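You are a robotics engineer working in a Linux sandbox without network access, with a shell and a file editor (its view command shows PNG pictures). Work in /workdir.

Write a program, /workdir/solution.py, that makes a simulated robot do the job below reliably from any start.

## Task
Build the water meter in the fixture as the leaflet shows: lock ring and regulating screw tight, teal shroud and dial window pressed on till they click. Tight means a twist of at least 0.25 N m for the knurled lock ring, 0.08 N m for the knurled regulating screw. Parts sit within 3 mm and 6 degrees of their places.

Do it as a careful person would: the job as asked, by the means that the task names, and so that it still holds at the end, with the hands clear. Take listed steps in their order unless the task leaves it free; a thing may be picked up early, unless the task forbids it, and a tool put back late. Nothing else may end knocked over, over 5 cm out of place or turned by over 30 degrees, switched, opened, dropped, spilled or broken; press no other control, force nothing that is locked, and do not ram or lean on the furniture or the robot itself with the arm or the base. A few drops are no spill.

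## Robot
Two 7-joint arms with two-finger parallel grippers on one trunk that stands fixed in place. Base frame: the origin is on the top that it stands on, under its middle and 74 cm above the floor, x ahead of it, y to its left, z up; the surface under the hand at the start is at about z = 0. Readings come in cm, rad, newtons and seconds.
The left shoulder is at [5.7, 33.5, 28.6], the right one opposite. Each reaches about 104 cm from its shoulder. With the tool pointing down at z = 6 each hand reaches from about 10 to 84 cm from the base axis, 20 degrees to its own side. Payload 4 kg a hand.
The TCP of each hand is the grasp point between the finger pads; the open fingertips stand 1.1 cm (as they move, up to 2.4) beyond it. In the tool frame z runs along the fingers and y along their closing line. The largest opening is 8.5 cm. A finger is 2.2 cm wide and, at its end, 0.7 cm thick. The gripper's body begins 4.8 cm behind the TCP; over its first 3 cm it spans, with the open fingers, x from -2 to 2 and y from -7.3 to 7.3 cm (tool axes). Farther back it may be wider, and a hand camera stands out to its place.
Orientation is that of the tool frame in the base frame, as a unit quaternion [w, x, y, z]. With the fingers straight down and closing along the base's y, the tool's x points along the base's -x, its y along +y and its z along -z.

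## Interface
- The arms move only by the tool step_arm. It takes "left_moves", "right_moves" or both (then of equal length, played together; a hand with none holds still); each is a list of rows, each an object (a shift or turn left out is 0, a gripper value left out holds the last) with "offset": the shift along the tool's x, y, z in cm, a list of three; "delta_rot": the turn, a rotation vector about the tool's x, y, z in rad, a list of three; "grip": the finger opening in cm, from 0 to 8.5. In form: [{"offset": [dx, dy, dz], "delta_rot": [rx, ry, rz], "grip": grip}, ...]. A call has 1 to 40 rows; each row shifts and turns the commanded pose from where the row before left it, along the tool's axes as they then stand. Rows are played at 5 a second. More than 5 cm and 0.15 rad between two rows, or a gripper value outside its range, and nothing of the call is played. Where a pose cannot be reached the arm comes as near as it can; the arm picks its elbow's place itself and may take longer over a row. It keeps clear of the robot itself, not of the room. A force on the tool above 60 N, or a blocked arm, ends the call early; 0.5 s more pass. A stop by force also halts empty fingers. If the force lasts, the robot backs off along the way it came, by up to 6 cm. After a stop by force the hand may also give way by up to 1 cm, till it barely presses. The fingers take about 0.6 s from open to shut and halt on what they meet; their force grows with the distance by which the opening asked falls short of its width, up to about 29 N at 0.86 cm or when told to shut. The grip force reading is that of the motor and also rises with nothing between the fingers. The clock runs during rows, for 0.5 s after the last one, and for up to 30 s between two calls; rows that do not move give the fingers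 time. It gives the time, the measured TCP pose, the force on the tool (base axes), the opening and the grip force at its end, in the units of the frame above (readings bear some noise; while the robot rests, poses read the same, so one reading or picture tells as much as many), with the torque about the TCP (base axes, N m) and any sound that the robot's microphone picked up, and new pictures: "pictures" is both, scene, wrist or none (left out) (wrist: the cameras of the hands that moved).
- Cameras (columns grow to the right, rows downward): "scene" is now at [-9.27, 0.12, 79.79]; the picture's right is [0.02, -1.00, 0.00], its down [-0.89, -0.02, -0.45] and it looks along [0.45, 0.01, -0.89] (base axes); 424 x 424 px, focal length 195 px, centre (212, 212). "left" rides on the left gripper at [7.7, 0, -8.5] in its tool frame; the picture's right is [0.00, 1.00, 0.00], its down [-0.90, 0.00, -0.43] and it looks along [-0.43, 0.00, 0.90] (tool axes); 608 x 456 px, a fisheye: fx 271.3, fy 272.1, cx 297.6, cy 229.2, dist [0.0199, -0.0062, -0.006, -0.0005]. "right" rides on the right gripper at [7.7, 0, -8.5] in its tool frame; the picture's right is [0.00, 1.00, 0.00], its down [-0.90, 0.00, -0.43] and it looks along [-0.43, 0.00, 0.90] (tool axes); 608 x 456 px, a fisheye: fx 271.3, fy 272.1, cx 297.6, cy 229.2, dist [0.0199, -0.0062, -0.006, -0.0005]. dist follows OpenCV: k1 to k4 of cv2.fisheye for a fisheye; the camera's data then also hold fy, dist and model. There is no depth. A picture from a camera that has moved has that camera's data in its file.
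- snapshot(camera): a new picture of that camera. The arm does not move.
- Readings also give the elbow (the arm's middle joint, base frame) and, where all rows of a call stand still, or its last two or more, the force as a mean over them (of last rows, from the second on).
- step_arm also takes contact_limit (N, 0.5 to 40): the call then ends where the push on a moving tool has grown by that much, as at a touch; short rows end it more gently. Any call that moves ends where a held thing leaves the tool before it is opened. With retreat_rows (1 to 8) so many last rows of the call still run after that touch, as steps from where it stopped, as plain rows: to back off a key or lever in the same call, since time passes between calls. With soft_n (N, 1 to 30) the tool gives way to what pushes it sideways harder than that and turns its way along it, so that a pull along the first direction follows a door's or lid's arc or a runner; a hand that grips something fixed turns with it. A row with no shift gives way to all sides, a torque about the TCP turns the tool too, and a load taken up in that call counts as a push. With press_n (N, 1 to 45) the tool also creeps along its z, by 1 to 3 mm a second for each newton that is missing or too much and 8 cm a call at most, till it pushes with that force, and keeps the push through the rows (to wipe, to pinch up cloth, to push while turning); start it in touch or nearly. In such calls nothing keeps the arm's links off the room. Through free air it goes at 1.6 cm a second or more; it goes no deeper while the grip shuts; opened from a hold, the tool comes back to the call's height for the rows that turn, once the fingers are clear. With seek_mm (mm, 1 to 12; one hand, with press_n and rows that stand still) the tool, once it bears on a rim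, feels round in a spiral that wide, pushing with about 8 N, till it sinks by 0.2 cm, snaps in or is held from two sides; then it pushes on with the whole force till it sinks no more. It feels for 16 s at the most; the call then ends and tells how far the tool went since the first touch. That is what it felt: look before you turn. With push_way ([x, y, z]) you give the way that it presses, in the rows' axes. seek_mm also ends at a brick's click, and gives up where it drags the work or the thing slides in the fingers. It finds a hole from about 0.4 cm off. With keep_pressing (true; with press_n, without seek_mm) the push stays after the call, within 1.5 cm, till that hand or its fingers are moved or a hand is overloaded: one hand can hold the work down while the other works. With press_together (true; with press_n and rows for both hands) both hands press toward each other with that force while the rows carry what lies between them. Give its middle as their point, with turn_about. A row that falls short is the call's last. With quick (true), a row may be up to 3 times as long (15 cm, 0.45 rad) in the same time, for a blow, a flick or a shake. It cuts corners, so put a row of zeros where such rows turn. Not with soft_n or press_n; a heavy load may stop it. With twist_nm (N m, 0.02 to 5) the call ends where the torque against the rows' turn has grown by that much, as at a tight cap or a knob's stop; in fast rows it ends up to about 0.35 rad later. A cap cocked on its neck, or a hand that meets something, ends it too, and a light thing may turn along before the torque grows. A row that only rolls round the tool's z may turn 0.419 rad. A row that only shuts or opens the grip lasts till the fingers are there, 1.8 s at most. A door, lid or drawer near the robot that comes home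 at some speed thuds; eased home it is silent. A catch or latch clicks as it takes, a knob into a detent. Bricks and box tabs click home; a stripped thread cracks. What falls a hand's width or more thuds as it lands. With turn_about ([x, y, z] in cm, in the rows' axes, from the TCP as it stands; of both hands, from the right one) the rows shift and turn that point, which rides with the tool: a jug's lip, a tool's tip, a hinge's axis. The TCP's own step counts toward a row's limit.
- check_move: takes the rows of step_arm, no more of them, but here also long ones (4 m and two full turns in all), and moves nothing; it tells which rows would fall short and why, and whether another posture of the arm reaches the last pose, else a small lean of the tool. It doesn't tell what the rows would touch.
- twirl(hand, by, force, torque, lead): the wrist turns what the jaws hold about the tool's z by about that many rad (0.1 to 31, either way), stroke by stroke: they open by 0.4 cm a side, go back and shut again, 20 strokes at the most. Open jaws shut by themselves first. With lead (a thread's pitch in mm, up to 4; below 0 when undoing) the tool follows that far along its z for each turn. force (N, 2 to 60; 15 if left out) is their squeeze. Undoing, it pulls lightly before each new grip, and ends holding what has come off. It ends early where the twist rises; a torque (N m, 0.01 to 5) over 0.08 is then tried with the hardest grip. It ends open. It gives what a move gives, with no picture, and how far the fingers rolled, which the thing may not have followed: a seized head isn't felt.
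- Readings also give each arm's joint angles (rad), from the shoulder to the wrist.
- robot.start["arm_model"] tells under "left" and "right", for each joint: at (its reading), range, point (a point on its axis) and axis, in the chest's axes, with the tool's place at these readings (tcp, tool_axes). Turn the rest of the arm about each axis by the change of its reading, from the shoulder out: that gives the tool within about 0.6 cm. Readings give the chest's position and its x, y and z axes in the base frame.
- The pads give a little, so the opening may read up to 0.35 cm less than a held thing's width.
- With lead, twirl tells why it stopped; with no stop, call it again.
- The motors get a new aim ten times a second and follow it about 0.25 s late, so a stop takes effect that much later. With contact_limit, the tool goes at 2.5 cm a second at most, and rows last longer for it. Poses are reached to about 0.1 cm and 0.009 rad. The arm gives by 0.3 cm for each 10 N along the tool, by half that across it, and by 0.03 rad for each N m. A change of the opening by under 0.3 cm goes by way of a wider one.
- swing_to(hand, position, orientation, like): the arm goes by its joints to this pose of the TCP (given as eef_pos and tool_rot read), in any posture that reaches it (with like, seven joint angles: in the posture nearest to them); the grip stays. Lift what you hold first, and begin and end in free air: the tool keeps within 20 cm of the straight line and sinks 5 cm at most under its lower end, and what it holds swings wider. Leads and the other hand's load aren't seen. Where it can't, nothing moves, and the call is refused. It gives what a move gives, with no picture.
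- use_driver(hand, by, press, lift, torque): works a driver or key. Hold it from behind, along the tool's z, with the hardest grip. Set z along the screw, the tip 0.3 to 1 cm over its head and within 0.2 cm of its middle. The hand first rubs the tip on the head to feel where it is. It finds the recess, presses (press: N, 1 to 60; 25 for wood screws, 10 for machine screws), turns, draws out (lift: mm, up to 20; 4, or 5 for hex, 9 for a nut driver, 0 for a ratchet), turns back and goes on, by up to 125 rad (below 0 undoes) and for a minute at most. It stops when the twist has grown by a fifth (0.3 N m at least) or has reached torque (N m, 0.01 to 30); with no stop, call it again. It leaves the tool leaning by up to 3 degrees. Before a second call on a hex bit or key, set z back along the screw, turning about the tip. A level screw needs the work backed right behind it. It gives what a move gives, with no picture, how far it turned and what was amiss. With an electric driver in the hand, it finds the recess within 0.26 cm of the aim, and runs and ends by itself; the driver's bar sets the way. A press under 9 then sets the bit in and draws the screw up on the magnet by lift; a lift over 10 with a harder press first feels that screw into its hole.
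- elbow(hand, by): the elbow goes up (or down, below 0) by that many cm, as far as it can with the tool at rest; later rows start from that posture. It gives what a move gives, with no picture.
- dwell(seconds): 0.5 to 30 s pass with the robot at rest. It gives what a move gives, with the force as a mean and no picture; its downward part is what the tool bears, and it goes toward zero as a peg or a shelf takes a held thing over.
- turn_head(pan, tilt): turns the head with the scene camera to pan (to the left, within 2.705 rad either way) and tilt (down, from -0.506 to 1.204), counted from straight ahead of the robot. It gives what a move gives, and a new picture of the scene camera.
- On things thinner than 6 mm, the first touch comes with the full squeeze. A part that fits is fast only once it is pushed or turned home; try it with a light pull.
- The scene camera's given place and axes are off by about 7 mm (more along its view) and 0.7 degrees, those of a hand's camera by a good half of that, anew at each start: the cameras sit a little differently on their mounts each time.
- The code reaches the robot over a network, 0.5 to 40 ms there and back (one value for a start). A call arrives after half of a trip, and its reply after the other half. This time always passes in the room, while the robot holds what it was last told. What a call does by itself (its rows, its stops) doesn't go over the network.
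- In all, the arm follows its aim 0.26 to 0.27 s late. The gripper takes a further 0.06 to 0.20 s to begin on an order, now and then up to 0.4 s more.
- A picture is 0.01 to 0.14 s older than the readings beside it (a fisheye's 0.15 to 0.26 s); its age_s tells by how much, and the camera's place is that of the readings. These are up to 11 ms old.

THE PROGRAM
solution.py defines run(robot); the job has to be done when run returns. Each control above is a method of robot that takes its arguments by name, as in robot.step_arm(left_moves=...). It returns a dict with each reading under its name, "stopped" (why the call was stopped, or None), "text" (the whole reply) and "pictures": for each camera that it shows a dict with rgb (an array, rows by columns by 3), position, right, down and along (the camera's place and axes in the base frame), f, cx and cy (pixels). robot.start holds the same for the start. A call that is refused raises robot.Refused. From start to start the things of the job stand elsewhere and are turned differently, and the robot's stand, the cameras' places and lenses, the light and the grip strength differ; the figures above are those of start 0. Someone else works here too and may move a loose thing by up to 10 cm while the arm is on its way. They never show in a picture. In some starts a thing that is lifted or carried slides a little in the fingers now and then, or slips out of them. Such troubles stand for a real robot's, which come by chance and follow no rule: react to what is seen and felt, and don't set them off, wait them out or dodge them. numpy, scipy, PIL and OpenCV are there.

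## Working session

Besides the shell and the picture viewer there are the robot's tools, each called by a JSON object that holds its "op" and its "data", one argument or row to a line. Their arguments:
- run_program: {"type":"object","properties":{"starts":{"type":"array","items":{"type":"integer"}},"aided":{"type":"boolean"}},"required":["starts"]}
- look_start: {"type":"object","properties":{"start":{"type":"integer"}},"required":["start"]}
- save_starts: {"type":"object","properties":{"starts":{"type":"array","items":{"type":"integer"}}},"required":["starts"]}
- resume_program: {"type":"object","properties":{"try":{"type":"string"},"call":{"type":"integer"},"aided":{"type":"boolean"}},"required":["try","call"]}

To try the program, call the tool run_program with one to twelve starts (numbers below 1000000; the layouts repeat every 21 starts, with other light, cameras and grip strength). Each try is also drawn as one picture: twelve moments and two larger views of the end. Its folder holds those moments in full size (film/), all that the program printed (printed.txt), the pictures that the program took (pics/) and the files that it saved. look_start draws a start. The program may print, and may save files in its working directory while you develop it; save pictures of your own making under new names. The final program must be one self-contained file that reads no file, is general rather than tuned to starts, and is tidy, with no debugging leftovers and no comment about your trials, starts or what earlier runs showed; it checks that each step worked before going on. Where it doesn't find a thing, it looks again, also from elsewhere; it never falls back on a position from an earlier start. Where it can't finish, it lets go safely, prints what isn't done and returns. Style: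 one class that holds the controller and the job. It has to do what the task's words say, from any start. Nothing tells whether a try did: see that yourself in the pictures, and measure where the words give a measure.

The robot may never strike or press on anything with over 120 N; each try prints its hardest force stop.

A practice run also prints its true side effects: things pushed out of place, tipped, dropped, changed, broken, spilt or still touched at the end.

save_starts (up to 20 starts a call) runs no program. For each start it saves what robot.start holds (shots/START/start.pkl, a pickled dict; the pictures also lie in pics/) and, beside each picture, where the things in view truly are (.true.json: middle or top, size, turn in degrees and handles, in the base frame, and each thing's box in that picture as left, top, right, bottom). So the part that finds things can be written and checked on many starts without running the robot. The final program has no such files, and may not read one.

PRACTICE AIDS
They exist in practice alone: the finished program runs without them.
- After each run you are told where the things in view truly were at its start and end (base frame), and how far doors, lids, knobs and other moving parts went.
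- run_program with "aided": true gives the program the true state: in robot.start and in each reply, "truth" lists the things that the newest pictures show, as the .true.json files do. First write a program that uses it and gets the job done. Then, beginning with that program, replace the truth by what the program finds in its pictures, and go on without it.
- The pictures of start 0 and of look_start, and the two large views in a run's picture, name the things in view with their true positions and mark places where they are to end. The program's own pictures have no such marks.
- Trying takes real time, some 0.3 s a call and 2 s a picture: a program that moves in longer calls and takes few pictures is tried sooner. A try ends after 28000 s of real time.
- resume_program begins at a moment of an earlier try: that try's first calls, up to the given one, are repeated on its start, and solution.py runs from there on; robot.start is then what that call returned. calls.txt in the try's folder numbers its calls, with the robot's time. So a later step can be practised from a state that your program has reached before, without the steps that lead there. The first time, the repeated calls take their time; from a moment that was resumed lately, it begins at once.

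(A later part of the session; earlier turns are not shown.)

```bash
cd /workdir; ls; ls dev; wc -l dev/*.py; cat dev/core.py
```

```text
dev
layouts.txt
pics
runs
shots
solution.py
start0
ba.py
ba2.py
ba3.py
ba4.py
bag.py
base.py
cal0.pkl
core.py
d1.py
dbg.py
e1.py
mosaic.py
off.py
r1.py
r2.py
r3.py
r4.py
r5.py
r6.py
r7.py
radii.py
rect.py
sc.py
sc2.py
show.sh
st1.py
st2.py
t1.py
t2.py
t3.py
t4.py
t5.py
t6.py
t7.py
t8.py
t9.py
v1.py
   89 dev/ba.py
   13 dev/ba2.py
   22 dev/ba3.py
   22 dev/ba4.py
   90 dev/bag.py
   43 dev/base.py
  727 dev/core.py
   26 dev/d1.py
   43 dev/dbg.py
   22 dev/e1.py
   15 dev/mosaic.py
   29 dev/off.py
   11 dev/r1.py
   16 dev/r2.py
   25 dev/r3.py
   26 dev/r4.py
   30 dev/r5.py
   30 dev/r6.py
   20 dev/r7.py
   29 dev/radii.py
   15 dev/rect.py
   15 dev/sc.py
   18 dev/sc2.py
   23 dev/st1.py
   20 dev/st2.py
   13 dev/t1.py
   30 dev/t2.py
   31 dev/t3.py
   13 dev/t4.py
   33 dev/t5.py
   85 dev/t6.py
   30 dev/t7.py
   30 dev/t8.py
   73 dev/t9.py
   13 dev/v1.py
 1770 total
"""Builds the dial water meter in its fixture, step by step as the leaflet shows.

Lengths are in cm, angles in rad, forces in N. A pose is (position, rotation matrix) in the
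base frame. A part's own frame has its origin at the middle of its underside and z along its axis.
"""
from types import SimpleNamespace as Record

import cv2
import numpy as np
from scipy.ndimage import gaussian_filter1d
from scipy.optimize import least_squares
from scipy.spatial import ConvexHull
from scipy.spatial.transform import Rotation

UP = np.array([0.0, 0.0, 1.0])
HANDS = ("left", "right")
INWARD = {"left": -1, "right": 1}  # which way round each arm swings toward the other

UPPER_ARM, FOREARM, HAND_LENGTH = 42.1, 31.4, 31.0
HOVER = 5.0
ELBOW_ROOM = 38.5  # how far behind the fixture an elbow may go
CAMERA_IN_TOOL = (7.7, 0.0, -8.5)
CAMERA_PLACE = (0.0, -3.3, -11.0)  # the same place, from the TCP, in the camera's own axes
LEAFLET, LEAFLET_LEAN = (42.0, 29.7), np.radians(26)
MAT = np.array([110, 132, 114], np.float32)  # pictures are scaled so that the mat has this colour

# How far the fingertips stand beyond the TCP, by opening.
TIP_REACH = ((0, 1, 2, 3, 4, 5, 6, 7, 8.5), (2.41, 2.43, 2.41, 2.35, 2.26, 2.1, 1.9, 1.62, 1.1))

# The fixture: half sizes and height of its plate, and the corners of one of its four posts.
PLATE = (9.46, 4.46, 1.0)
POST = [(u, v, z) for u in (2.81, 4.61)
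        for v, z in ((1.26, 1.0), (2.39, 1.0), (2.39, 3.25), (1.6, 3.25), (1.26, 2.75))]

# Red and blue against green, on a log scale.
TINTS = {"mat": (-0.17, -0.14), "plain": (0, -0.02), "brass": (0.13, -0.45), "orange": (0.48, -0.52),
         "red": (0.36, -0.08), "blue": (-0.19, 0.14), "teal": (-0.45, 0.0)}


def part(colour, rings, width, tip, entry, seat):
    """rings: the shape as (inner radius, outer radius, bottom, top), from below upward;
    width, tip: where the fingers hold it, and how high their tips then stand over its underside;
    entry, seat: the heights of its underside where it first may meet the meter, and when built in."""
    return Record(colour=colour, rings=rings, width=width, tip=tip, entry=entry, seat=seat,
                  radius=max(ring[1] for ring in rings), height=rings[-1][3])


PARTS = {
    "body": part("brass", [(2.75, 3.03, 0, 3.6)], 6.05, 1.9, 3.25, 1.0),
    "strainer": part("blue", [(1.98, 2.2, 0, 1.8)], 4.4, 1.45, 3.4, 1.5),
    "chamber": part("black", [(1.62, 1.9, 0, 1.8)], 3.8, 1.45, 3.3, 1.5),
    "impeller": part("plain", [(0, 1.5, 0.3, 1.3), (0, 0.5, 2.0, 2.8)], 1.0, 1.8, 3.3, 1.8),
    "cover": part("orange", [(0.65, 1.9, 0.3, 0.6), (0.65, 1.0, 0.6, 1.45)], 2.0, 0.75, 4.6, 3.0),
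    "seal": part("red", [(2.3, 2.6, 0.1, 0.2)], 5.2, -0.15, 4.6, 3.4),
    "plate": part("brass", [(0, 2.6, 0, 0.3), (0, 1.35, 0.3, 1.3)], 2.7, 0.55, 4.6, 3.7),
    "shield": part("white", [(1.46, 2.05, 0, 1.0)], 4.1, 0.55, 5.0, 4.0),
    "lock": part("brass", [(2.2, 3.0, 0.7, 2.1)], 6.0, 1.0, 5.0, 4.47),
    "register": part("white", [(0, 2.53, 0.9, 3.2)], 5.1, 1.8, 6.1, 5.2),
    "shroud": part("teal", [(2.34, 3.0, 0, 2.8)], 6.0, 1.2, 8.4, 6.1),
    "window": part("white", [(2.38, 2.92, 0.3, 1.3)], 5.8, 0.45, 8.9, 8.53),
    "screw": part("brass", [(0, 0.85, 0.5, 1.7)], 1.7, 0.8, 4.3, 4.15),
}
RESTS = {"seal": 0.5, "screw": 0.9}  # these two are laid out on stands


def spin(rotvec):
    return Rotation.from_rotvec(rotvec).as_matrix()


def rotvec(matrix):
    return Rotation.from_matrix(matrix).as_rotvec()


def pointing_down(yaw, lean=0.0):
    """The tool's axes, its camera looking toward yaw; lean > 0 swings the fingers that way."""
    return spin(yaw * UP) @ spin([0, -lean, 0]) @ np.diag([-1.0, 1.0, -1.0])


def tip_reach(width):
    return float(np.interp(width, *TIP_REACH))


def wrap(angle):
    return (angle + np.pi) % (2 * np.pi) - np.pi


def tilt_of(axes):
    return float(np.arccos(np.clip(axes[2, 2], -1, 1)))


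def yaw_of(axes):
    return float(np.arctan2(-axes[0, 1], axes[1, 1]))


def tint(rgb):
    """Red and blue against green, whatever the brightness."""
    light = np.log(rgb + 8)
    return light[..., ::2] - light[..., 1:2]


def likeness(rgb, colour, spread):
    return np.exp(-((tint(rgb) - tint(np.array(colour, np.float32))) ** 2).sum(-1) / spread ** 2)


class Trouble(Exception):
    """A step did not work out."""


class MeterBuilder:
    def __init__(self, robot):
        self.robot = robot
        self.now = robot.start
        self.aim = {hand: self.pose(hand) for hand in HANDS}
        self.mount = {camera: np.zeros(6) for camera in HANDS + ("scene",)}
        self.fixture = self.leaflet = self.active = None
        self.loose, self.tower = {}, 0.0

    def log(self, *words):
        pass

    # ------------------------------------------------------------------ moving

    def pose(self, hand):
        w, x, y, z = self.now[hand + "_tool_rot"]
        return np.array(self.now[hand + "_eef_pos"], float), Rotation.from_quat([x, y, z, w]).as_matrix()

    def width(self, hand):
        return self.now[hand + "_width"]

    def rows(self, start, goals, stride):
        """The rows that lead from a pose along straight lines through the goal poses."""
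        rows, (place, axes) = [], start
        for goal_place, goal_axes in goals:
            shift, turn = goal_place - place, rotvec(axes.T @ goal_axes)
            count = int(np.ceil(max(np.linalg.norm(shift) / stride, np.linalg.norm(turn) / 0.14, 0.1)))
            for i in range(count):
                offset = (axes @ spin(turn * i / count)).T @ shift / count
                rows.append({"offset": offset.tolist(), "delta_rot": (turn / count).tolist()})
            place, axes = goal_place, goal_axes
        return rows

    def play(self, hand, rows, **options):
        self.now = self.robot.step_arm(**{hand + "_moves": rows}, **options)
        return self.now["stopped"]

    def move(self, hand, *goals, stride=4.0, **options):
        """Goes through the goal poses; returns why the move was stopped, or None."""
        rows, stopped = self.rows(self.aim[hand], goals, stride), None
        while rows and not stopped:
            stopped, rows = self.play(hand, rows[:40], **options), rows[40:]
        place, axes = self.pose(hand)
        miss, twist = place - goals[-1][0], rotvec(axes @ goals[-1][1].T)
        if stopped or np.linalg.norm(miss) > 0.5 or np.linalg.norm(twist) > 0.04:
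            self.aim[hand] = place, axes
        else:
            self.aim[hand] = goals[-1][0] + 0.4 * miss, spin(0.3 * twist) @ goals[-1][1]
        self.log("move", hand, goals[-1][0], "miss", miss, twist * 100, "F", self.now[hand + "_force"], stopped)
        return stopped

    def grip(self, hand, width):
        self.play(hand, [{"grip": float(np.clip(width, 0, 8.5))}])

    # ------------------------------------------------------------------ pictures

    def view(self, camera, picture):
        """A picture with its camera's model and, for a hand's camera, the state of that hand."""
        view = Record(camera=camera, rgb=picture["rgb"].astype(np.float32), f=picture["f"],
                      fy=picture.get("fy", picture["f"]), centre=np.array([picture["cx"], picture["cy"]]),
                      dist=picture.get("dist"), given_place=np.array(picture["position"], float),
                      given_axes=np.array([picture[k] for k in ("right", "down", "along")], float).T)
        view.mat, pixels = MAT, view.rgb[::4, ::4].reshape(-1, 3)
        for spread in (0.17, 0.1):
            view.mat = np.median(np.vstack([pixels[likeness(pixels, view.mat, spread) > 0.5], view.mat]), axis=0)
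        if camera in HANDS:
            view.tool, view.opening = self.pose(camera), self.width(camera)
            view.given_place = view.tool[0] + view.given_axes @ CAMERA_PLACE
        return view

    def look(self, camera):
        """A new picture, taken once the arm has come to rest."""
        self.now = self.robot.dwell(seconds=0.5)
        return self.view(camera, self.robot.snapshot(camera=camera)["pictures"][camera])

    def eye(self, view, mount=None):
        mount = self.mount[view.camera] if mount is None else mount
        return view.given_place + view.given_axes @ mount[:3], view.given_axes @ spin(mount[3:])

    def project(self, view, points, mount=None):
        place, axes = self.eye(view, mount)
        local = (points - place) @ axes
        radius = np.maximum(np.hypot(local[..., 0], local[..., 1]), 1e-9)
        angle = np.arctan2(radius, local[..., 2])
        if view.dist is None:
            spread = np.tan(np.minimum(angle, 1.4))
        else:
            spread = angle * (1 + angle ** 2 * np.polyval(view.dist[::-1], np.minimum(angle, 1.3) ** 2))
        return view.centre + local[..., :2] * (spread / radius)[..., None] * (view.f, view.fy)

    @staticmethod
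    def sample(image, pixels):
        pixels = pixels.astype(np.float32)
        return cv2.remap(image, pixels[..., 0], pixels[..., 1], cv2.INTER_LINEAR)

    def in_sight(self, view, points):
        """Which points lie inside the picture and aren't hidden by the camera's own fingers."""
        pixels = self.project(view, points)
        height, width = view.rgb.shape[:2]
        seen = ((pixels > 5) & (pixels < (width - 6, height - 6))).all(-1)
        if view.camera in HANDS:
            seen &= np.linalg.norm(pixels - view.centre, axis=-1) < 285
            place, axes = view.tool
            eye, local = (self.eye(view)[0] - place) @ axes, (points - place) @ axes
            tip, gap = tip_reach(view.opening), view.opening / 2
            for side in (-1, 1):
                for near, far, front, half in ((gap - 0.04, gap + 0.8, tip + 0.08, 1.2),
                                               (gap + 0.3, gap + 1.6, tip - 0.55, 1.2),
                                               (0.0, 7.3, -4.6, 2.2),
                                               (gap - 0.6, gap + 3.0, tip - 3.6, 1.9)):
                    low, high = (-half, min(side * near, side * far), -9), (half, max(side * near, side * far), front)
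                    ends = (np.array([low, high]) - eye) / (local - eye + 1e-9)[..., None, :]
                    seen &= ends.min(-2).max(-1) > np.minimum(ends.max(-2).min(-1), 1)
        return seen

    # ------------------------------------------------------------------ finding things

    def ground(self, views, centre, half, pitch, height):
        """A map of a level square, each place taken from the views that look down on it most steeply."""
        def grid(count, step):
            steps = (np.arange(count) - (count - 1) / 2) * step
            return np.stack(np.broadcast_arrays(centre[0] + steps[:, None], centre[1] + steps, height), -1)

        count = int(half / pitch / 2)
        coarse, image, total = grid(count, 4 * pitch), 1e-9 * MAT, 1e-9
        for view in views:
            way = self.eye(view)[0] - coarse
            seen = cv2.erode(self.in_sight(view, coarse).astype(np.float32), np.ones((2, 2)))
            weight = seen * np.maximum(way[..., 2] / np.linalg.norm(way, axis=2), 0.45) ** 12
            pixels, weight = (cv2.resize(a.astype(np.float32), None, fx=4, fy=4)
                              for a in (self.project(view, coarse), weight))
            image, total = image + weight[..., None] * self.sample(view.rgb, pixels) * MAT / view.mat, total + weight
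        image, seen = (image / total[..., None]).astype(np.float32), (total > 2e-5).astype(np.float32)
        sparse = image[::4, ::4]
        bare = (likeness(sparse, MAT, 0.1) * seen[::4, ::4])[..., None]
        shade = cv2.GaussianBlur(np.dstack([sparse / MAT * bare, bare]), (0, 0), 1.2 / pitch) + 0.02
        image /= cv2.resize(shade[..., :3] / shade[..., 3:], None, fx=4, fy=4)
        return Record(points=grid(4 * count, pitch), rgb=image, seen=seen, pitch=pitch, mat=likeness(image, MAT, 0.14))

    @staticmethod
    def average(ground, layer, mask):
        """The mean of a map's layer under a mask, for every place of the mask."""
        mask = mask.astype(np.float32)
        total = cv2.filter2D(layer.astype(np.float32) * ground.seen, -1, mask, borderType=cv2.BORDER_CONSTANT)
        seen = cv2.filter2D(ground.seen, -1, np.abs(mask), borderType=cv2.BORDER_CONSTANT)
        return total / np.maximum(seen, 0.7 * np.abs(mask).sum())

    def search(self, ground, pattern, size, yaws):
        """Slides and turns a pattern of (layer, mask) pairs over a map; gives the best score and its pose."""
        steps = np.arange(-int(size / ground.pitch), int(size / ground.pitch) + 1) * ground.pitch
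        x, y = np.meshgrid(steps, steps, indexing="ij")
        found = []
        for yaw in yaws:
            pairs = pattern(x * np.cos(yaw) + y * np.sin(yaw), y * np.cos(yaw) - x * np.sin(yaw))
            score = np.prod([np.maximum(self.average(ground, *pair), 0) for pair in pairs], axis=0)
            best = np.unravel_index(score.argmax(), score.shape)
            found.append((float(score[best]), (ground.points[best] * (1, 1, 0), spin(yaw * UP))))
        return max(found, key=lambda each: each[0])

    @staticmethod
    def coloured(ground, colour):
        """How surely each place of a map has a colour."""
        shade, light = tint(ground.rgb), ground.rgb.max(2) / MAT[1]
        odds = {name: np.exp(-50 * ((shade - np.float32(each)) ** 2).sum(2).clip(0, 1.2)) for name, each in TINTS.items()}
        share = odds.get(colour, odds["plain"]) / sum(odds.values())
        if colour == "black":
            return share * np.clip(2.5 - 3 * light, 0, 1)
        return share * np.clip(3 * light - 2.4, 0, 1) if colour == "white" else share

    def round_score(self, ground, name):
        """How well each place of a map suits the middle of a part's widest face."""
        part = PARTS[name]
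        inner, outer = max(part.rings, key=lambda ring: ring[1])[:2]
        steps = np.arange(-int((outer + 1) / ground.pitch), int((outer + 1) / ground.pitch) + 1) * ground.pitch
        radius, angle = np.hypot(steps[:, None], steps), np.arctan2(steps, steps[:, None])
        light = cv2.GaussianBlur(np.log(ground.rgb + 8), (0, 0), 0.8)
< truncated lines 366-548 >
...lf, hand, pose):
        """The direction from the shoulder to the wrist."""
        wrist = pose[0] - HAND_LENGTH * pose[1][:, 2] - self.shoulder(hand)
        return np.arctan2(wrist[1], wrist[0])

    def posture(self, hand, pose):
        """Rough joint angles for a pose, with the elbow straight up; None where it is out of reach."""
        place, axes = pose
        wrist = place - HAND_LENGTH * axes[:, 2] - self.shoulder(hand)
        span, bearing = np.linalg.norm(wrist), np.arctan2(wrist[1], wrist[0])
        if not 25.5 < span < UPPER_ARM + FOREARM - 1.2:
            return None
        lift = np.arcsin(wrist[2] / span) + np.arccos((UPPER_ARM ** 2 + span ** 2 - FOREARM ** 2) / (2 * UPPER_ARM * span))
        bend = np.arccos((span ** 2 - UPPER_ARM ** 2 - FOREARM ** 2) / (2 * UPPER_ARM * FOREARM))
        outward = axes[:2, 2] @ wrist[:2] / np.linalg.norm(wrist[:2])
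        return np.array([INWARD[hand] * bearing, np.pi / 2 - lift, 0, bend, 0,
                         np.pi / 2 + lift - bend - np.arcsin(outward),
                         wrap(np.pi + INWARD[hand] * (yaw_of(axes) - bearing))])

    def strain(self, hand, pose):
        """How awkward a pose is for the arm: 0 for easy ones, infinite for those to keep out of.

        With the upper arm upright the arm flips over into a posture that soon ends at a joint's limit.
        Rolling the wrist swings the elbow out, and it has to stay off the wall behind the bench."""
        joints = self.posture(hand, pose)
        if joints is None or joints[1] < 0.1 or abs(joints[5]) > 1.9 or abs(joints[6]) > 2.9:
            return np.inf
        swung = INWARD[hand] * (joints[0] - 0.1 - 0.2 * joints[6])
        elbow = self.shoulder(hand) + spin(swung * UP)[:, 0] * UPPER_ARM * np.sin(joints[1])
        if self.fixture is not None and (elbow - self.fixture[0]) @ self.fixture[1][:, 1] > ELBOW_ROOM:
            return np.inf
        return 8 * max(0.3 - joints[1], 0) + 2 * max(abs(joints[6]) - 2.0, 0) + 2 * max(0.6 - joints[3], 0)

    def clearance(self, pose, opening, ignore=None):
        """The least gap between the hand at a pose and the things around it."""
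        gap, tip = opening / 2, tip_reach(opening)
        balls = [(x, side * y, z, radius) for side in (-1, 1) for x, y, z, radius in (
            (-0.75, gap + 0.35, tip - 0.35, 0.4), (0.75, gap + 0.35, tip - 0.35, 0.4),
            (-0.45, gap + 0.75, tip - 1.3, 0.7), (0.45, gap + 0.75, tip - 1.3, 0.7),
            (0, gap + 1.0, tip - 3.0, 1.2), (0, gap + 1.3, tip - 5.0, 1.8), (0, 5.2, -6.5, 2.2))]
        balls += [(0, 0, -z, 4.8) for z in range(10, 34, 4)] + [(*CAMERA_IN_TOOL, 3.2)]
        balls = np.array(balls)
        points = balls[:, :3] @ pose[1].T + pose[0]

        def to_box(frame, middle, half):
            return np.linalg.norm(np.maximum(np.abs((points - frame[0]) @ frame[1] - middle) - half, 0), axis=1)

        def to_post(place, radius, height):
            beside = np.linalg.norm(points[:, :2] - place[:2], axis=1) - radius
            return np.hypot(np.maximum(beside, 0), np.maximum(points[:, 2] - height, 0))

        gaps = [to_post(self.shoulder(hand), 6.5, 33) for hand in HANDS] + [to_post(np.array([-2, 0]), 6.5, 80)]
        if self.fixture is not None and ignore != "meter":
            gaps += [to_box(self.fixture, 0, PLATE), to_box(self.fixture, 0, (8.5, 2.4, 4.4)),
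                     to_post(self.fixture[0], 3.05, self.tower)]
        for name, (place, axes) in self.loose.items():
            if name != ignore:
                gaps.append(to_post(place, PARTS[name].radius, place[2] + PARTS[name].rings[-1][3]))
            if name == "body":
                gaps.append(to_box((place, axes), 0, (8.5, 1.25, 3.0)))
        if self.leaflet is not None:
            u, v, z = ((points - self.leaflet[0]) @ self.leaflet[1]).T
            front = z * np.sin(LEAFLET_LEAN) - v * np.cos(LEAFLET_LEAN)
            gaps.append(np.max([front, np.abs(u) - LEAFLET[0] / 2, z - 27, v - 20], axis=0) - 1.0)
        return float((np.min(gaps, axis=0) - balls[:, 3]).min())

    def in_reach(self, hand, goals):
        rows, (place, axes) = [], self.aim[hand]
        for goal_place, goal_axes in goals:
            rows.append({"offset": (axes.T @ (goal_place - place)).tolist(),
                         "delta_rot": rotvec(axes.T @ goal_axes).tolist()})
            place, axes = goal_place, goal_axes
        text = self.robot.check_move(**{hand + "_moves": rows})["text"]
        if "short" in text:
            self.log("check", text)
        return "short" not in text

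    def route(self, hand, goal, below=2.5):
        """Waypoints to a pose that keep what hangs below the TCP over all things.

        The hand turns the way that its last joint allows, and rounds its shoulder and the leaflet."""
        start, joints = self.aim[hand], self.now[hand + "_joint angles"]
        yaw, bearings = wrap(yaw_of(goal[1]) - yaw_of(start[1])), [self.bearing(hand, pose) for pose in (start, goal)]
        roll = wrap(np.pi + INWARD[hand] * (yaw_of(goal[1]) - bearings[1]))
        needed = INWARD[hand] * (roll - joints[6]) + bearings[1] - bearings[0]
        yaw += 2 * np.pi * np.round((needed - yaw) / (2 * np.pi))
        rest = rotvec(spin(-yaw * UP) @ goal[1] @ start[1].T)
        count = int(max(np.linalg.norm(goal[0] - start[0]) / 6, abs(yaw) / 0.5, 1)) + 1
        points = []
        for share in np.linspace(0, 1, count + 1):
            place = start[0] + share * (goal[0] - start[0])
            axes = spin(share * yaw * UP) @ spin(share * rest) @ start[1]
            near = self.fixture is not None and np.linalg.norm((place - self.fixture[0])[:2]) < 14
            place[2] = max(place[2], below + 1.5 + (max(self.tower, 4.6) if near else 3.6))
            if 0 < share < 1:
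                away = (place - HAND_LENGTH * axes[:, 2] - self.shoulder(hand)) * (1, 1, 0)
                for _ in range(12):
                    joints = self.posture(hand, (place, axes))
                    if np.linalg.norm(away) > 45 or joints is not None and joints[1] > 0.22:
                        break
                    place = place + away / np.linalg.norm(away)
                while self.clearance((place, axes), 8.5) < 0.7 and place[2] < 36:
                    place = place + UP
            points.append((place, axes))
        return points + [goal]

    def go(self, hand, *goals, stride=4.0):
        """A move through free air; it has to arrive."""
        stopped = self.move(hand, *goals, stride=stride)
        if stopped or np.linalg.norm(self.pose(hand)[0] - goals[-1][0]) > 0.6:
            raise Trouble(f"the {hand} hand did not get where it should ({stopped or 'out of reach'})")

    def travel(self, hand, goal, below=2.5, stride=4.0):
        self.go(hand, *self.route(hand, goal, below), stride=stride)

    def trim(self, hand, goal, within=0.035, tries=5):
        """Corrects the last fraction of a millimetre."""
        for _ in range(tries):
            miss = goal[0] - self.pose(hand)[0]
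            if np.hypot(miss[0], miss[1]) < within and abs(miss[2]) < 2 * within:
                break
            place, axes = self.aim[hand]
            self.play(hand, [{"offset": (axes.T @ miss * 0.8).tolist()}])
            self.aim[hand] = place + 0.8 * miss, axes
        self.log("trim", _, self.pose(hand)[0] - goal[0])

    def park_pose(self, hand):
        """High up; out to its own side where there is known to be room for that."""
        inboard, outboard = [(self.shoulder(hand) * (1, 1, 0) + spin(INWARD[hand] * bearing * UP) @ (49, 0, 36),
                              pointing_down(INWARD[hand] * (bearing + 0.2 - np.pi))) for bearing in (0.27, -0.5)]
        return outboard if self.fixture is not None and self.strain(hand, outboard) < np.inf else inboard

    def swing(self, hand, pose):
        """Takes the arm to a high pose by its joints, which also mends an awkward posture."""
        x, y, z, w = Rotation.from_matrix(pose[1]).as_quat()
        self.now = self.robot.swing_to(hand=hand, position=pose[0].tolist(), orientation=[w, x, y, z],
                                       like=self.posture(hand, pose).tolist())
        self.aim[hand] = self.pose(hand)
        self.log("swing", hand, self.aim[hand][0] - pose[0], self.now[hand + "_joint angles"], self.now[hand + "_elbow"])

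    def park(self, hand):
        goal = self.park_pose(hand)
        if self.now[hand + "_joint angles"][1] > 0.05 and np.linalg.norm(self.pose(hand)[0] - goal[0]) > 2:
            self.move(hand, *self.route(hand, goal))
        if self.now[hand + "_joint angles"][1] < 0.15:
            self.swing(hand, goal)
        self.raise_elbow(hand)

    def raise_elbow(self, hand):
        """Over many moves the elbow drifts to one side; this brings it back on top."""
        joints = self.now[hand + "_joint angles"]
        if abs(joints[2] + 0.2 * joints[6]) > 0.65:
            self.now = self.robot.elbow(hand=hand, by=10)
            self.aim[hand] = self.pose(hand)
            self.log("elbow", hand, joints, self.now[hand + "_joint angles"])

    def take_over(self, hand):
        self.park(HANDS[1 - HANDS.index(hand)])
        self.active = hand

    def effort(self, hand, pose):
        """The strain of a pose, with something added for leaning, reaching across and changing hands."""
        strain = self.strain(hand, pose)
        if strain == np.inf:
            return strain
        outward = (pose[0] - self.shoulder(hand)) * (1, 1, 0)
        sideways = np.cross(outward / np.linalg.norm(outward), pose[1][:, 2])[2]
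        crossing = max(pose[0][1] * INWARD[hand], 0)
        return (strain + 5 * np.arccos(min(-pose[1][2, 2], 1)) + 3 * abs(sideways) + crossing / 25
                + 0.3 * (hand != self.active) + 0.2 * abs(self.posture(hand, pose)[6] - 0.5))

    def viewpoints(self, target, distance):
        """Poses from which a camera looks down on a place past its fingers, as (cost, hand, pose), the best first."""
        found = []
        for hand in HANDS:
            for yaw in np.radians(np.arange(0, 360, 20)):
                for lean in np.radians((0, -12, 12, -24, 24, 36)):
                    axes = pointing_down(yaw, lean)
                    pose = target - distance * pointing_down(yaw, lean + 0.12)[:, 2] - axes @ CAMERA_IN_TOOL, axes
                    cost = self.effort(hand, pose)
                    if cost < np.inf and self.clearance(pose, 8.5) > 2:
                        found.append((cost, hand, pose))
        return sorted(found, key=lambda each: each[0])

    def grasp_pose(self, name, pose, yaw, lean):
        part, axes = PARTS[name], pointing_down(yaw, lean)
        tips = pose[0] + (part.tip + 0.6 * abs(np.sin(lean))) * UP
        return tips - tip_reach(part.width) * axes[:, 2], axes

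    def grasps(self, name, pose):
        """The ways to take a part, as (cost, hand, yaw, lean), the best first."""
        part, found = PARTS[name], []
        along = yaw_of(pose[1])
        for hand in HANDS:
            for yaw in along + np.radians(np.arange(0, 360, 15)):
                for lean in np.radians((0, -8, 8, -15, 15, -21, 21, -26, 26, 30)):
                    place, axes = self.grasp_pose(name, pose, yaw, lean)
                    cost = max(self.effort(hand, (place + rise * UP, axes)) for rise in (0, HOVER))
                    if cost == np.inf:
                        continue
                    gap = self.clearance((place, axes), part.width + 1.2, name)
                    cost += 10 * max(0.6 - gap, 0) + 2 * (lean != 0)
                    if name == "body":
                        cost += 5 * abs(np.sin(yaw - along))
                    if gap > 0.05:
                        found.append((cost, hand, yaw, lean))
        return sorted(found)

    # ------------------------------------------------------------------ getting to know the bench

    def find_bench(self):
        """Takes the hands out of the head camera's way and finds the fixture and the leaflet with it."""
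        for hand in HANDS:
            place, axes = self.aim[hand]
            self.move(hand, (np.r_[place[:2], max(place[2], 36)], axes))
        for hand in HANDS:
            self.park(hand)
        for pan, tilt in ((0, 1.1), (0.5, 1.0), (-0.5, 1.0)):
            self.now = self.robot.turn_head(pan=pan, tilt=tilt)
            scene = self.look("scene")
            score, fixture = self.find_fixture(self.ground([scene], (45, 0), 60, 0.5, PLATE[2]), np.radians(np.arange(0, 180, 4)))
            sides = []
            for axes in (fixture[1], fixture[1] @ spin(np.pi * UP)):
                behind = self.ground([scene], fixture[0] + 35 * axes[:, 1], 45, 0.5, 0.2)
                sides.append((*self.find_leaflet(behind, yaw_of(axes) + np.radians(np.arange(-24, 25, 2))), axes))
            leaflet_score, leaflet, axes = max(sides, key=lambda side: side[0])
            self.log("bench", score, fixture[0], yaw_of(axes), [side[0] for side in sides], leaflet[0], yaw_of(leaflet[1]))
            if score > 0.27 and leaflet_score > 0.27:
                self.fixture, self.leaflet = (fixture[0], axes), leaflet
                return
        raise Trouble("the fixture or the leaflet was not found")

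    def measure_fixture(self, hand):
        """Looks at the fixture from five sides, which tells its place and how the hand's camera sits."""
        self.take_over(hand)
        self.grip(hand, 8.5)
        place, views = self.fixture[0], []
        inward = self.bearing(hand, (place, pointing_down(0))) + np.pi
        for roll, lean, height in ((-0.4, 0, 15), (0, -0.35, 8), (0, 0, 8), (1.05, 0.26, 9), (2.1, 0, 8)):
            poses = [(place + height * UP, pointing_down(inward + INWARD[hand] * roll, share * lean))
                     for share in (1, 0.5, 0)]
            self.travel(hand, min(poses, key=lambda pose: self.strain(hand, pose) > 0.5), below=1)
            views.append(self.look(hand))
        _, rough = self.find_fixture(self.ground(views, place, 18, 0.25, PLATE[2]),
                                     yaw_of(self.fixture[1]) + np.radians(np.arange(-6, 7)))
        fixture, share = self.calibrate(hand, views, rough)
        self.log("fixture", hand, rough[0], fixture[0], share)
        if share < 0.5:
            raise Trouble("the fixture does not look as it should")
        self.fixture = fixture[0] * (1, 1, 0), fixture[1]

    def survey(self, spread=1.0):
        """Pictures of the whole bench from above."""
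        targets = [self.fixture[0] + self.fixture[1] @ (spread * u, spread * v, 0)
                   for u, v in ((0, -8), (-26, -8), (-26, 11), (0, 11), (26, 11), (26, -8))]
        stops, views = [stop for target in targets for stop in self.viewpoints(target, 34)[:1]], []
        for _, hand, pose in sorted(stops, key=lambda stop: stop[1] != self.active):
            self.take_over(hand)
            self.travel(hand, pose)
            views.append(self.look(hand))
        return views
```

```bash
cd /workdir; sed -n 268,475p dev/core.py
```

```text
    @staticmethod
    def coloured(ground, colour):
        """How surely each place of a map has a colour."""
        shade, light = tint(ground.rgb), ground.rgb.max(2) / MAT[1]
        odds = {name: np.exp(-50 * ((shade - np.float32(each)) ** 2).sum(2).clip(0, 1.2)) for name, each in TINTS.items()}
        share = odds.get(colour, odds["plain"]) / sum(odds.values())
        if colour == "black":
            return share * np.clip(2.5 - 3 * light, 0, 1)
        return share * np.clip(3 * light - 2.4, 0, 1) if colour == "white" else share

    def round_score(self, ground, name):
        """How well each place of a map suits the middle of a part's widest face."""
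        part = PARTS[name]
        inner, outer = max(part.rings, key=lambda ring: ring[1])[:2]
        steps = np.arange(-int((outer + 1) / ground.pitch), int((outer + 1) / ground.pitch) + 1) * ground.pitch
        radius, angle = np.hypot(steps[:, None], steps), np.arctan2(steps, steps[:, None])
        light = cv2.GaussianBlur(np.log(ground.rgb + 8), (0, 0), 0.8)
        dx, dy = (np.gradient(light, ground.pitch, axis=axis) for axis in (0, 1))
        strength = (dx ** 2 + dy ** 2).sum(2) + 0.15
        ways = (dx ** 2 - dy ** 2).sum(2) / strength, 2 * (dx * dy).sum(2) / strength
        colour = self.coloured(ground, part.colour)

        def within(layer, low, high):
            return self.average(ground, layer, (radius >= low) & (radius < high))

        def circling(low, high):
            """1 where the edges in this band run round the middle, -1 where they are spokes."""
            band = (radius >= low) & (radius < high)
            return sum(self.average(ground, way, band * turn(2 * angle)) for way, turn in zip(ways, (np.cos, np.sin))) * 2 / np.pi

        if name == "impeller":
            terms = [-1.5 * circling(0.7, 1.4), 1.5 * within(colour, 0, 1.2), within(1 - colour, 1.9, 2.4)]
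        elif name == "seal":
            terms = [2 * within(colour, 2.2, 2.7), within(1 - colour, 0, 1.8), within(1 - colour, 3.0, 3.5)]
        else:
            hollow = inner > 1.4 and name not in ("body", "chamber")
            terms = [circling(outer - 0.12, outer + 0.12), within(colour, inner * hollow, outer - 0.05),
                     1.6 * within(1 - colour, outer + 0.3, outer + 0.9)]
            terms += [1.5 * within(1 - colour, 0, inner - 0.3), 1.3 * circling(inner - 0.12, inner + 0.12)] if hollow else []
        return np.prod(np.clip(terms, 0, 1), axis=0)

    def find_fixture(self, ground, yaws):
        """A white plate with four dark posts and the mat all round."""
        white = (1 - ground.mat) * np.clip(3 * ground.rgb.min(2) / MAT[1] - 2.5, 0, 1)

        def pattern(u, v):
            outside = np.maximum(abs(u) - PLATE[0], abs(v) - PLATE[1])
            post = (abs(abs(u) - 3.7) < 0.9) & (abs(abs(v) - 1.8) < 0.6)
            border = np.clip(outside - 0.2, 0, 0.5) * (outside < 1.8)
            return [(white, np.clip(-outside, 0, 0.5) * (outside > -1.5)), (1 - white * (ground.rgb.min(2) > 150), post)] + [
                (ground.mat, border * (side * v > PLATE[1])) for side in (-1, 1)] + [(ground.mat, border * (abs(v) < PLATE[1]))]
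        return self.search(ground, pattern, 13, yaws)

    def find_leaflet(self, ground, yaws):
        """Its lower edge: paper behind it, the mat before it and beyond both of its ends."""
        mat, half = ground.mat, LEAFLET[0] / 2
        paper = (1 - mat) * np.clip(4 * ground.rgb[..., 0] / MAT[0] - 3, 0, 1)

        def pattern(u, v):
            return [(mat, np.clip(-v, 0, 0.5) * (v > -2) * (abs(u) < half)),
                    (paper, np.clip(v, 0, 0.5) * (v < 1.5) * (abs(u) < half)),
                    (1 - mat, (abs(v - 4) < 2) & (abs(u) < half - 3))] + [
                    (mat, (abs(u - side * (half + 2)) < 1.5) & (abs(v - 0.7) < 0.7)) for side in (-1, 1)]
        return self.search(ground, pattern, half + 4, yaws)

    # ------------------------------------------------------------------ fitting shapes to pictures

    @staticmethod
    def hidden(rings, points, eye):
        """Which points of a round thing's own frame its rings hide from the eye."""
        way = eye - points
        way /= np.linalg.norm(way, axis=1, keepdims=True)
        path = points[:, None] + np.arange(0.12, 7, 0.1)[:, None] * way[:, None]
        radius, height = np.hypot(path[..., 0], path[..., 1]), path[..., 2]
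        blocked = np.zeros(len(points), bool)
        for inner, outer, bottom, top in rings:
            blocked |= ((radius > inner) & (radius < outer) & (height > bottom) & (height < top)).any(1)
        return blocked

    def round_edges(self, rings, eye):
        """Points and tangents on the rims of a round thing, as far as they face the eye."""
        circles = {(outer, top) for _, outer, _, top in rings} | {(rings[0][1], rings[0][2])}
        circles |= {(rings[-1][0], rings[-1][3])} if rings[-1][0] else set()
        points, tangents = [], []
        for radius, height in sorted(circles):
            angle = np.linspace(0, 2 * np.pi, int(20 + 20 * radius), endpoint=False)
            points.append(np.c_[radius * np.cos(angle), radius * np.sin(angle), np.full(len(angle), height)])
            tangents.append(np.c_[-np.sin(angle), np.cos(angle), 0 * angle])
        points, tangents = np.vstack(points), np.vstack(tangents)
        free = ~self.hidden(rings, points, eye)
        return points[free], tangents[free]

    @staticmethod
    def fixture_edges(eye):
        """Points and tangents on the outlines of the fixture's plate and posts."""
        outlines = [(np.array(PLATE) * [(1, 1, 1), (-1, 1, 1), (-1, -1, 1), (1, -1, 1)], 0.5)]
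        for signs in ((1, 1, 1), (-1, 1, 1), (-1, -1, 1), (1, -1, 1)):
            corners = np.array(POST) * signs
            hull = ConvexHull((corners[:, :2] - eye[:2]) / (eye[2] - corners[:, 2:]))
            outlines.append((corners[hull.vertices], 0.22))
        points, tangents = [], []
        for corners, pitch in outlines:
            for start, end in zip(corners, np.roll(corners, -1, 0)):
                length = np.linalg.norm(end - start)
                for along in np.arange(0.3, length - 0.25, pitch):
                    points.append(start + (end - start) * along / length)
                    tangents.append((end - start) / length)
        return np.array(points), np.array(tangents)

    def match_edges(self, view, edges, pose, reach):
        """For the model's edge points in sight, finds the picture's edge within reach pixels.

        Returns the points (in the model's frame), the pixels found and the edges' normals."""
        place, axes = pose
        points, tangents = edges((self.eye(view)[0] - place) @ axes)
        seen = self.in_sight(view, points @ axes.T + place)
        points, tangents = points[seen], tangents[seen]
        if len(points) == 0:
            return Record(points=points, pixels=np.zeros((0, 2)), normals=np.zeros((0, 2)), contrast=0, tried=0)
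        pixels = self.project(view, points @ axes.T + place)
        along = self.project(view, (points + 0.01 * tangents) @ axes.T + place) - pixels
        along /= np.linalg.norm(along, axis=1, keepdims=True)
        normals = along[:, ::-1] * (-1, 1)
        steps = np.arange(-reach - 2, reach + 2.01, 0.25)
        lines = pixels[:, None] + steps[:, None] * normals[:, None]
        profile = sum(self.sample(view.rgb, lines + k * along[:, None]) for k in (-1, 0, 1)) / 3
        slope = 4 * np.linalg.norm(gaussian_filter1d(profile, 2.2, axis=1, order=1), axis=2)
        peak = (slope >= np.roll(slope, 1, 1)) & (slope > np.roll(slope, -1, 1)) & (np.abs(steps) <= reach)
        peak &= slope > 2.5 + 0.03 * profile.mean(2)
        best = (peak * slope * np.exp(-0.5 * (steps / (0.6 * reach)) ** 2)).argmax(1)
        index = np.flatnonzero(peak.any(1))
        best = best[index]
        # Blur mixes light linearly, so that is the scale on which an edge's middle is true.
        light = (profile[index] / 255) ** 2.2
        slope = np.linalg.norm(gaussian_filter1d(light, 2.2, axis=1, order=1), axis=2)
        best = (slope * (np.abs(steps - steps[best, None]) < 0.8)).argmax(1)
        each = np.arange(len(index))
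        before, top, after = (slope[each, best + k] for k in (-1, 0, 1))
        offset = steps[best] + 0.125 * np.clip((before - after) / np.minimum(before - 2 * top + after, -1e-9), -1, 1)
        contrast = (light[each, best + 5] - light[each, best - 5]).mean(1)
        return Record(points=points[index], pixels=pixels[index] + offset[:, None] * normals[index],
                      normals=normals[index], contrast=contrast, tried=len(points))

    def misfit(self, view, match, pose, mount=None):
        pixels = self.project(view, match.points @ pose[1].T + pose[0], mount)
        return ((pixels - match.pixels) * match.normals).sum(1)

    def fit(self, views, edges, pose, freedom, reaches=(4, 2.5, 1.5)):
        """Shifts and turns a model till its edges lie on those of the pictures.

        freedom is how far each of the three shifts and turns is expected to be off (0: fixed).
        Returns the pose and the share of the model's edge points that the pictures bear out."""
        freedom = np.array(freedom, float)
        free = np.flatnonzero(freedom)

        def moved(change):
            full = np.zeros(6)
            full[free] = change
            return pose[0] + full[:3], spin(full[3:]) @ pose[1]

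        def misfits(change):
            return np.concatenate([self.misfit(v, m, moved(change)) for v, m in zip(views, matches)])

        change = np.zeros(len(free))
        for reach in reaches:
            matches = [self.match_edges(view, edges, moved(change), reach) for view in views]
            for _ in range(4):
                errors = misfits(change)
                slopes = np.array([misfits(change + 1e-4 * unit) - errors for unit in np.eye(len(free))]) / 1e-4
                weighted = slopes / (1 + (errors / (0.3 * reach)) ** 2)
                change = change - np.linalg.solve(weighted @ slopes.T + np.diag(freedom[free] ** -2.0),
                                                  weighted @ errors + change * freedom[free] ** -2.0)
        tried = max(sum(match.tried for match in matches), 20)
        return moved(change), float((np.abs(misfits(change)) < 0.8).sum() / tried)

    def fit_round(self, views, name, pose, freedom, **options):
        return self.fit(views, lambda eye: self.round_edges(PARTS[name].rings, eye), pose, freedom, **options)

    def calibrate(self, hand, views, fixture):
        """Finds how the hand's camera sits on its mount, and where this arm has the fixture."""
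        def misfits(x):
            pose, glare = (x[6:9], spin(x[9] * UP)), x[10]
            edges = [self.misfit(view, match, pose, x[:6]) - glare * match.contrast
                     for view, match in zip(views, matches)]
            return np.concatenate(edges + [x[:6] * (1, 1, 1, 50, 50, 50), [5 * x[8], 0.2 * glare]])

        x = np.r_[self.mount[hand], fixture[0], rotvec(fixture[1])[2], 0]
        for reach in (15, 10, 6, 4, 2.5, 2):
            matches = [self.match_edges(view, self.fixture_edges, fixture, reach) for view in views]
            x = least_squares(misfits, x, loss="cauchy", f_scale=0.25 * reach, x_scale="jac", max_nfev=15).x
            self.mount[hand], fixture = x[:6], (x[6:9], spin(x[9] * UP))
        self.log("calibrated", hand, x[:3], np.degrees(x[3:6]), x[6:], np.median(np.abs(misfits(x))))
        return fixture, (np.abs(misfits(x)) < 0.8).sum() / sum(match.tried for match in matches)

    # ------------------------------------------------------------------ planning

    def shoulder(self, hand):
        return np.array(self.robot.start["chest position"]) + self.robot.start["arm_model"][hand]["point"][1]

    def bearing(self, hand, pose):
        """The direction from the shoulder to the wrist."""
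        wrist = pose[0] - HAND_LENGTH * pose[1][:, 2] - self.shoulder(hand)
        return np.arctan2(wrist[1], wrist[0])

    def posture(self, hand, pose):
        """Rough joint angles for a pose, with the elbow straight up; None where it is out of reach."""
        place, axes = pose
        wrist = place - HAND_LENGTH * axes[:, 2] - self.shoulder(hand)
```

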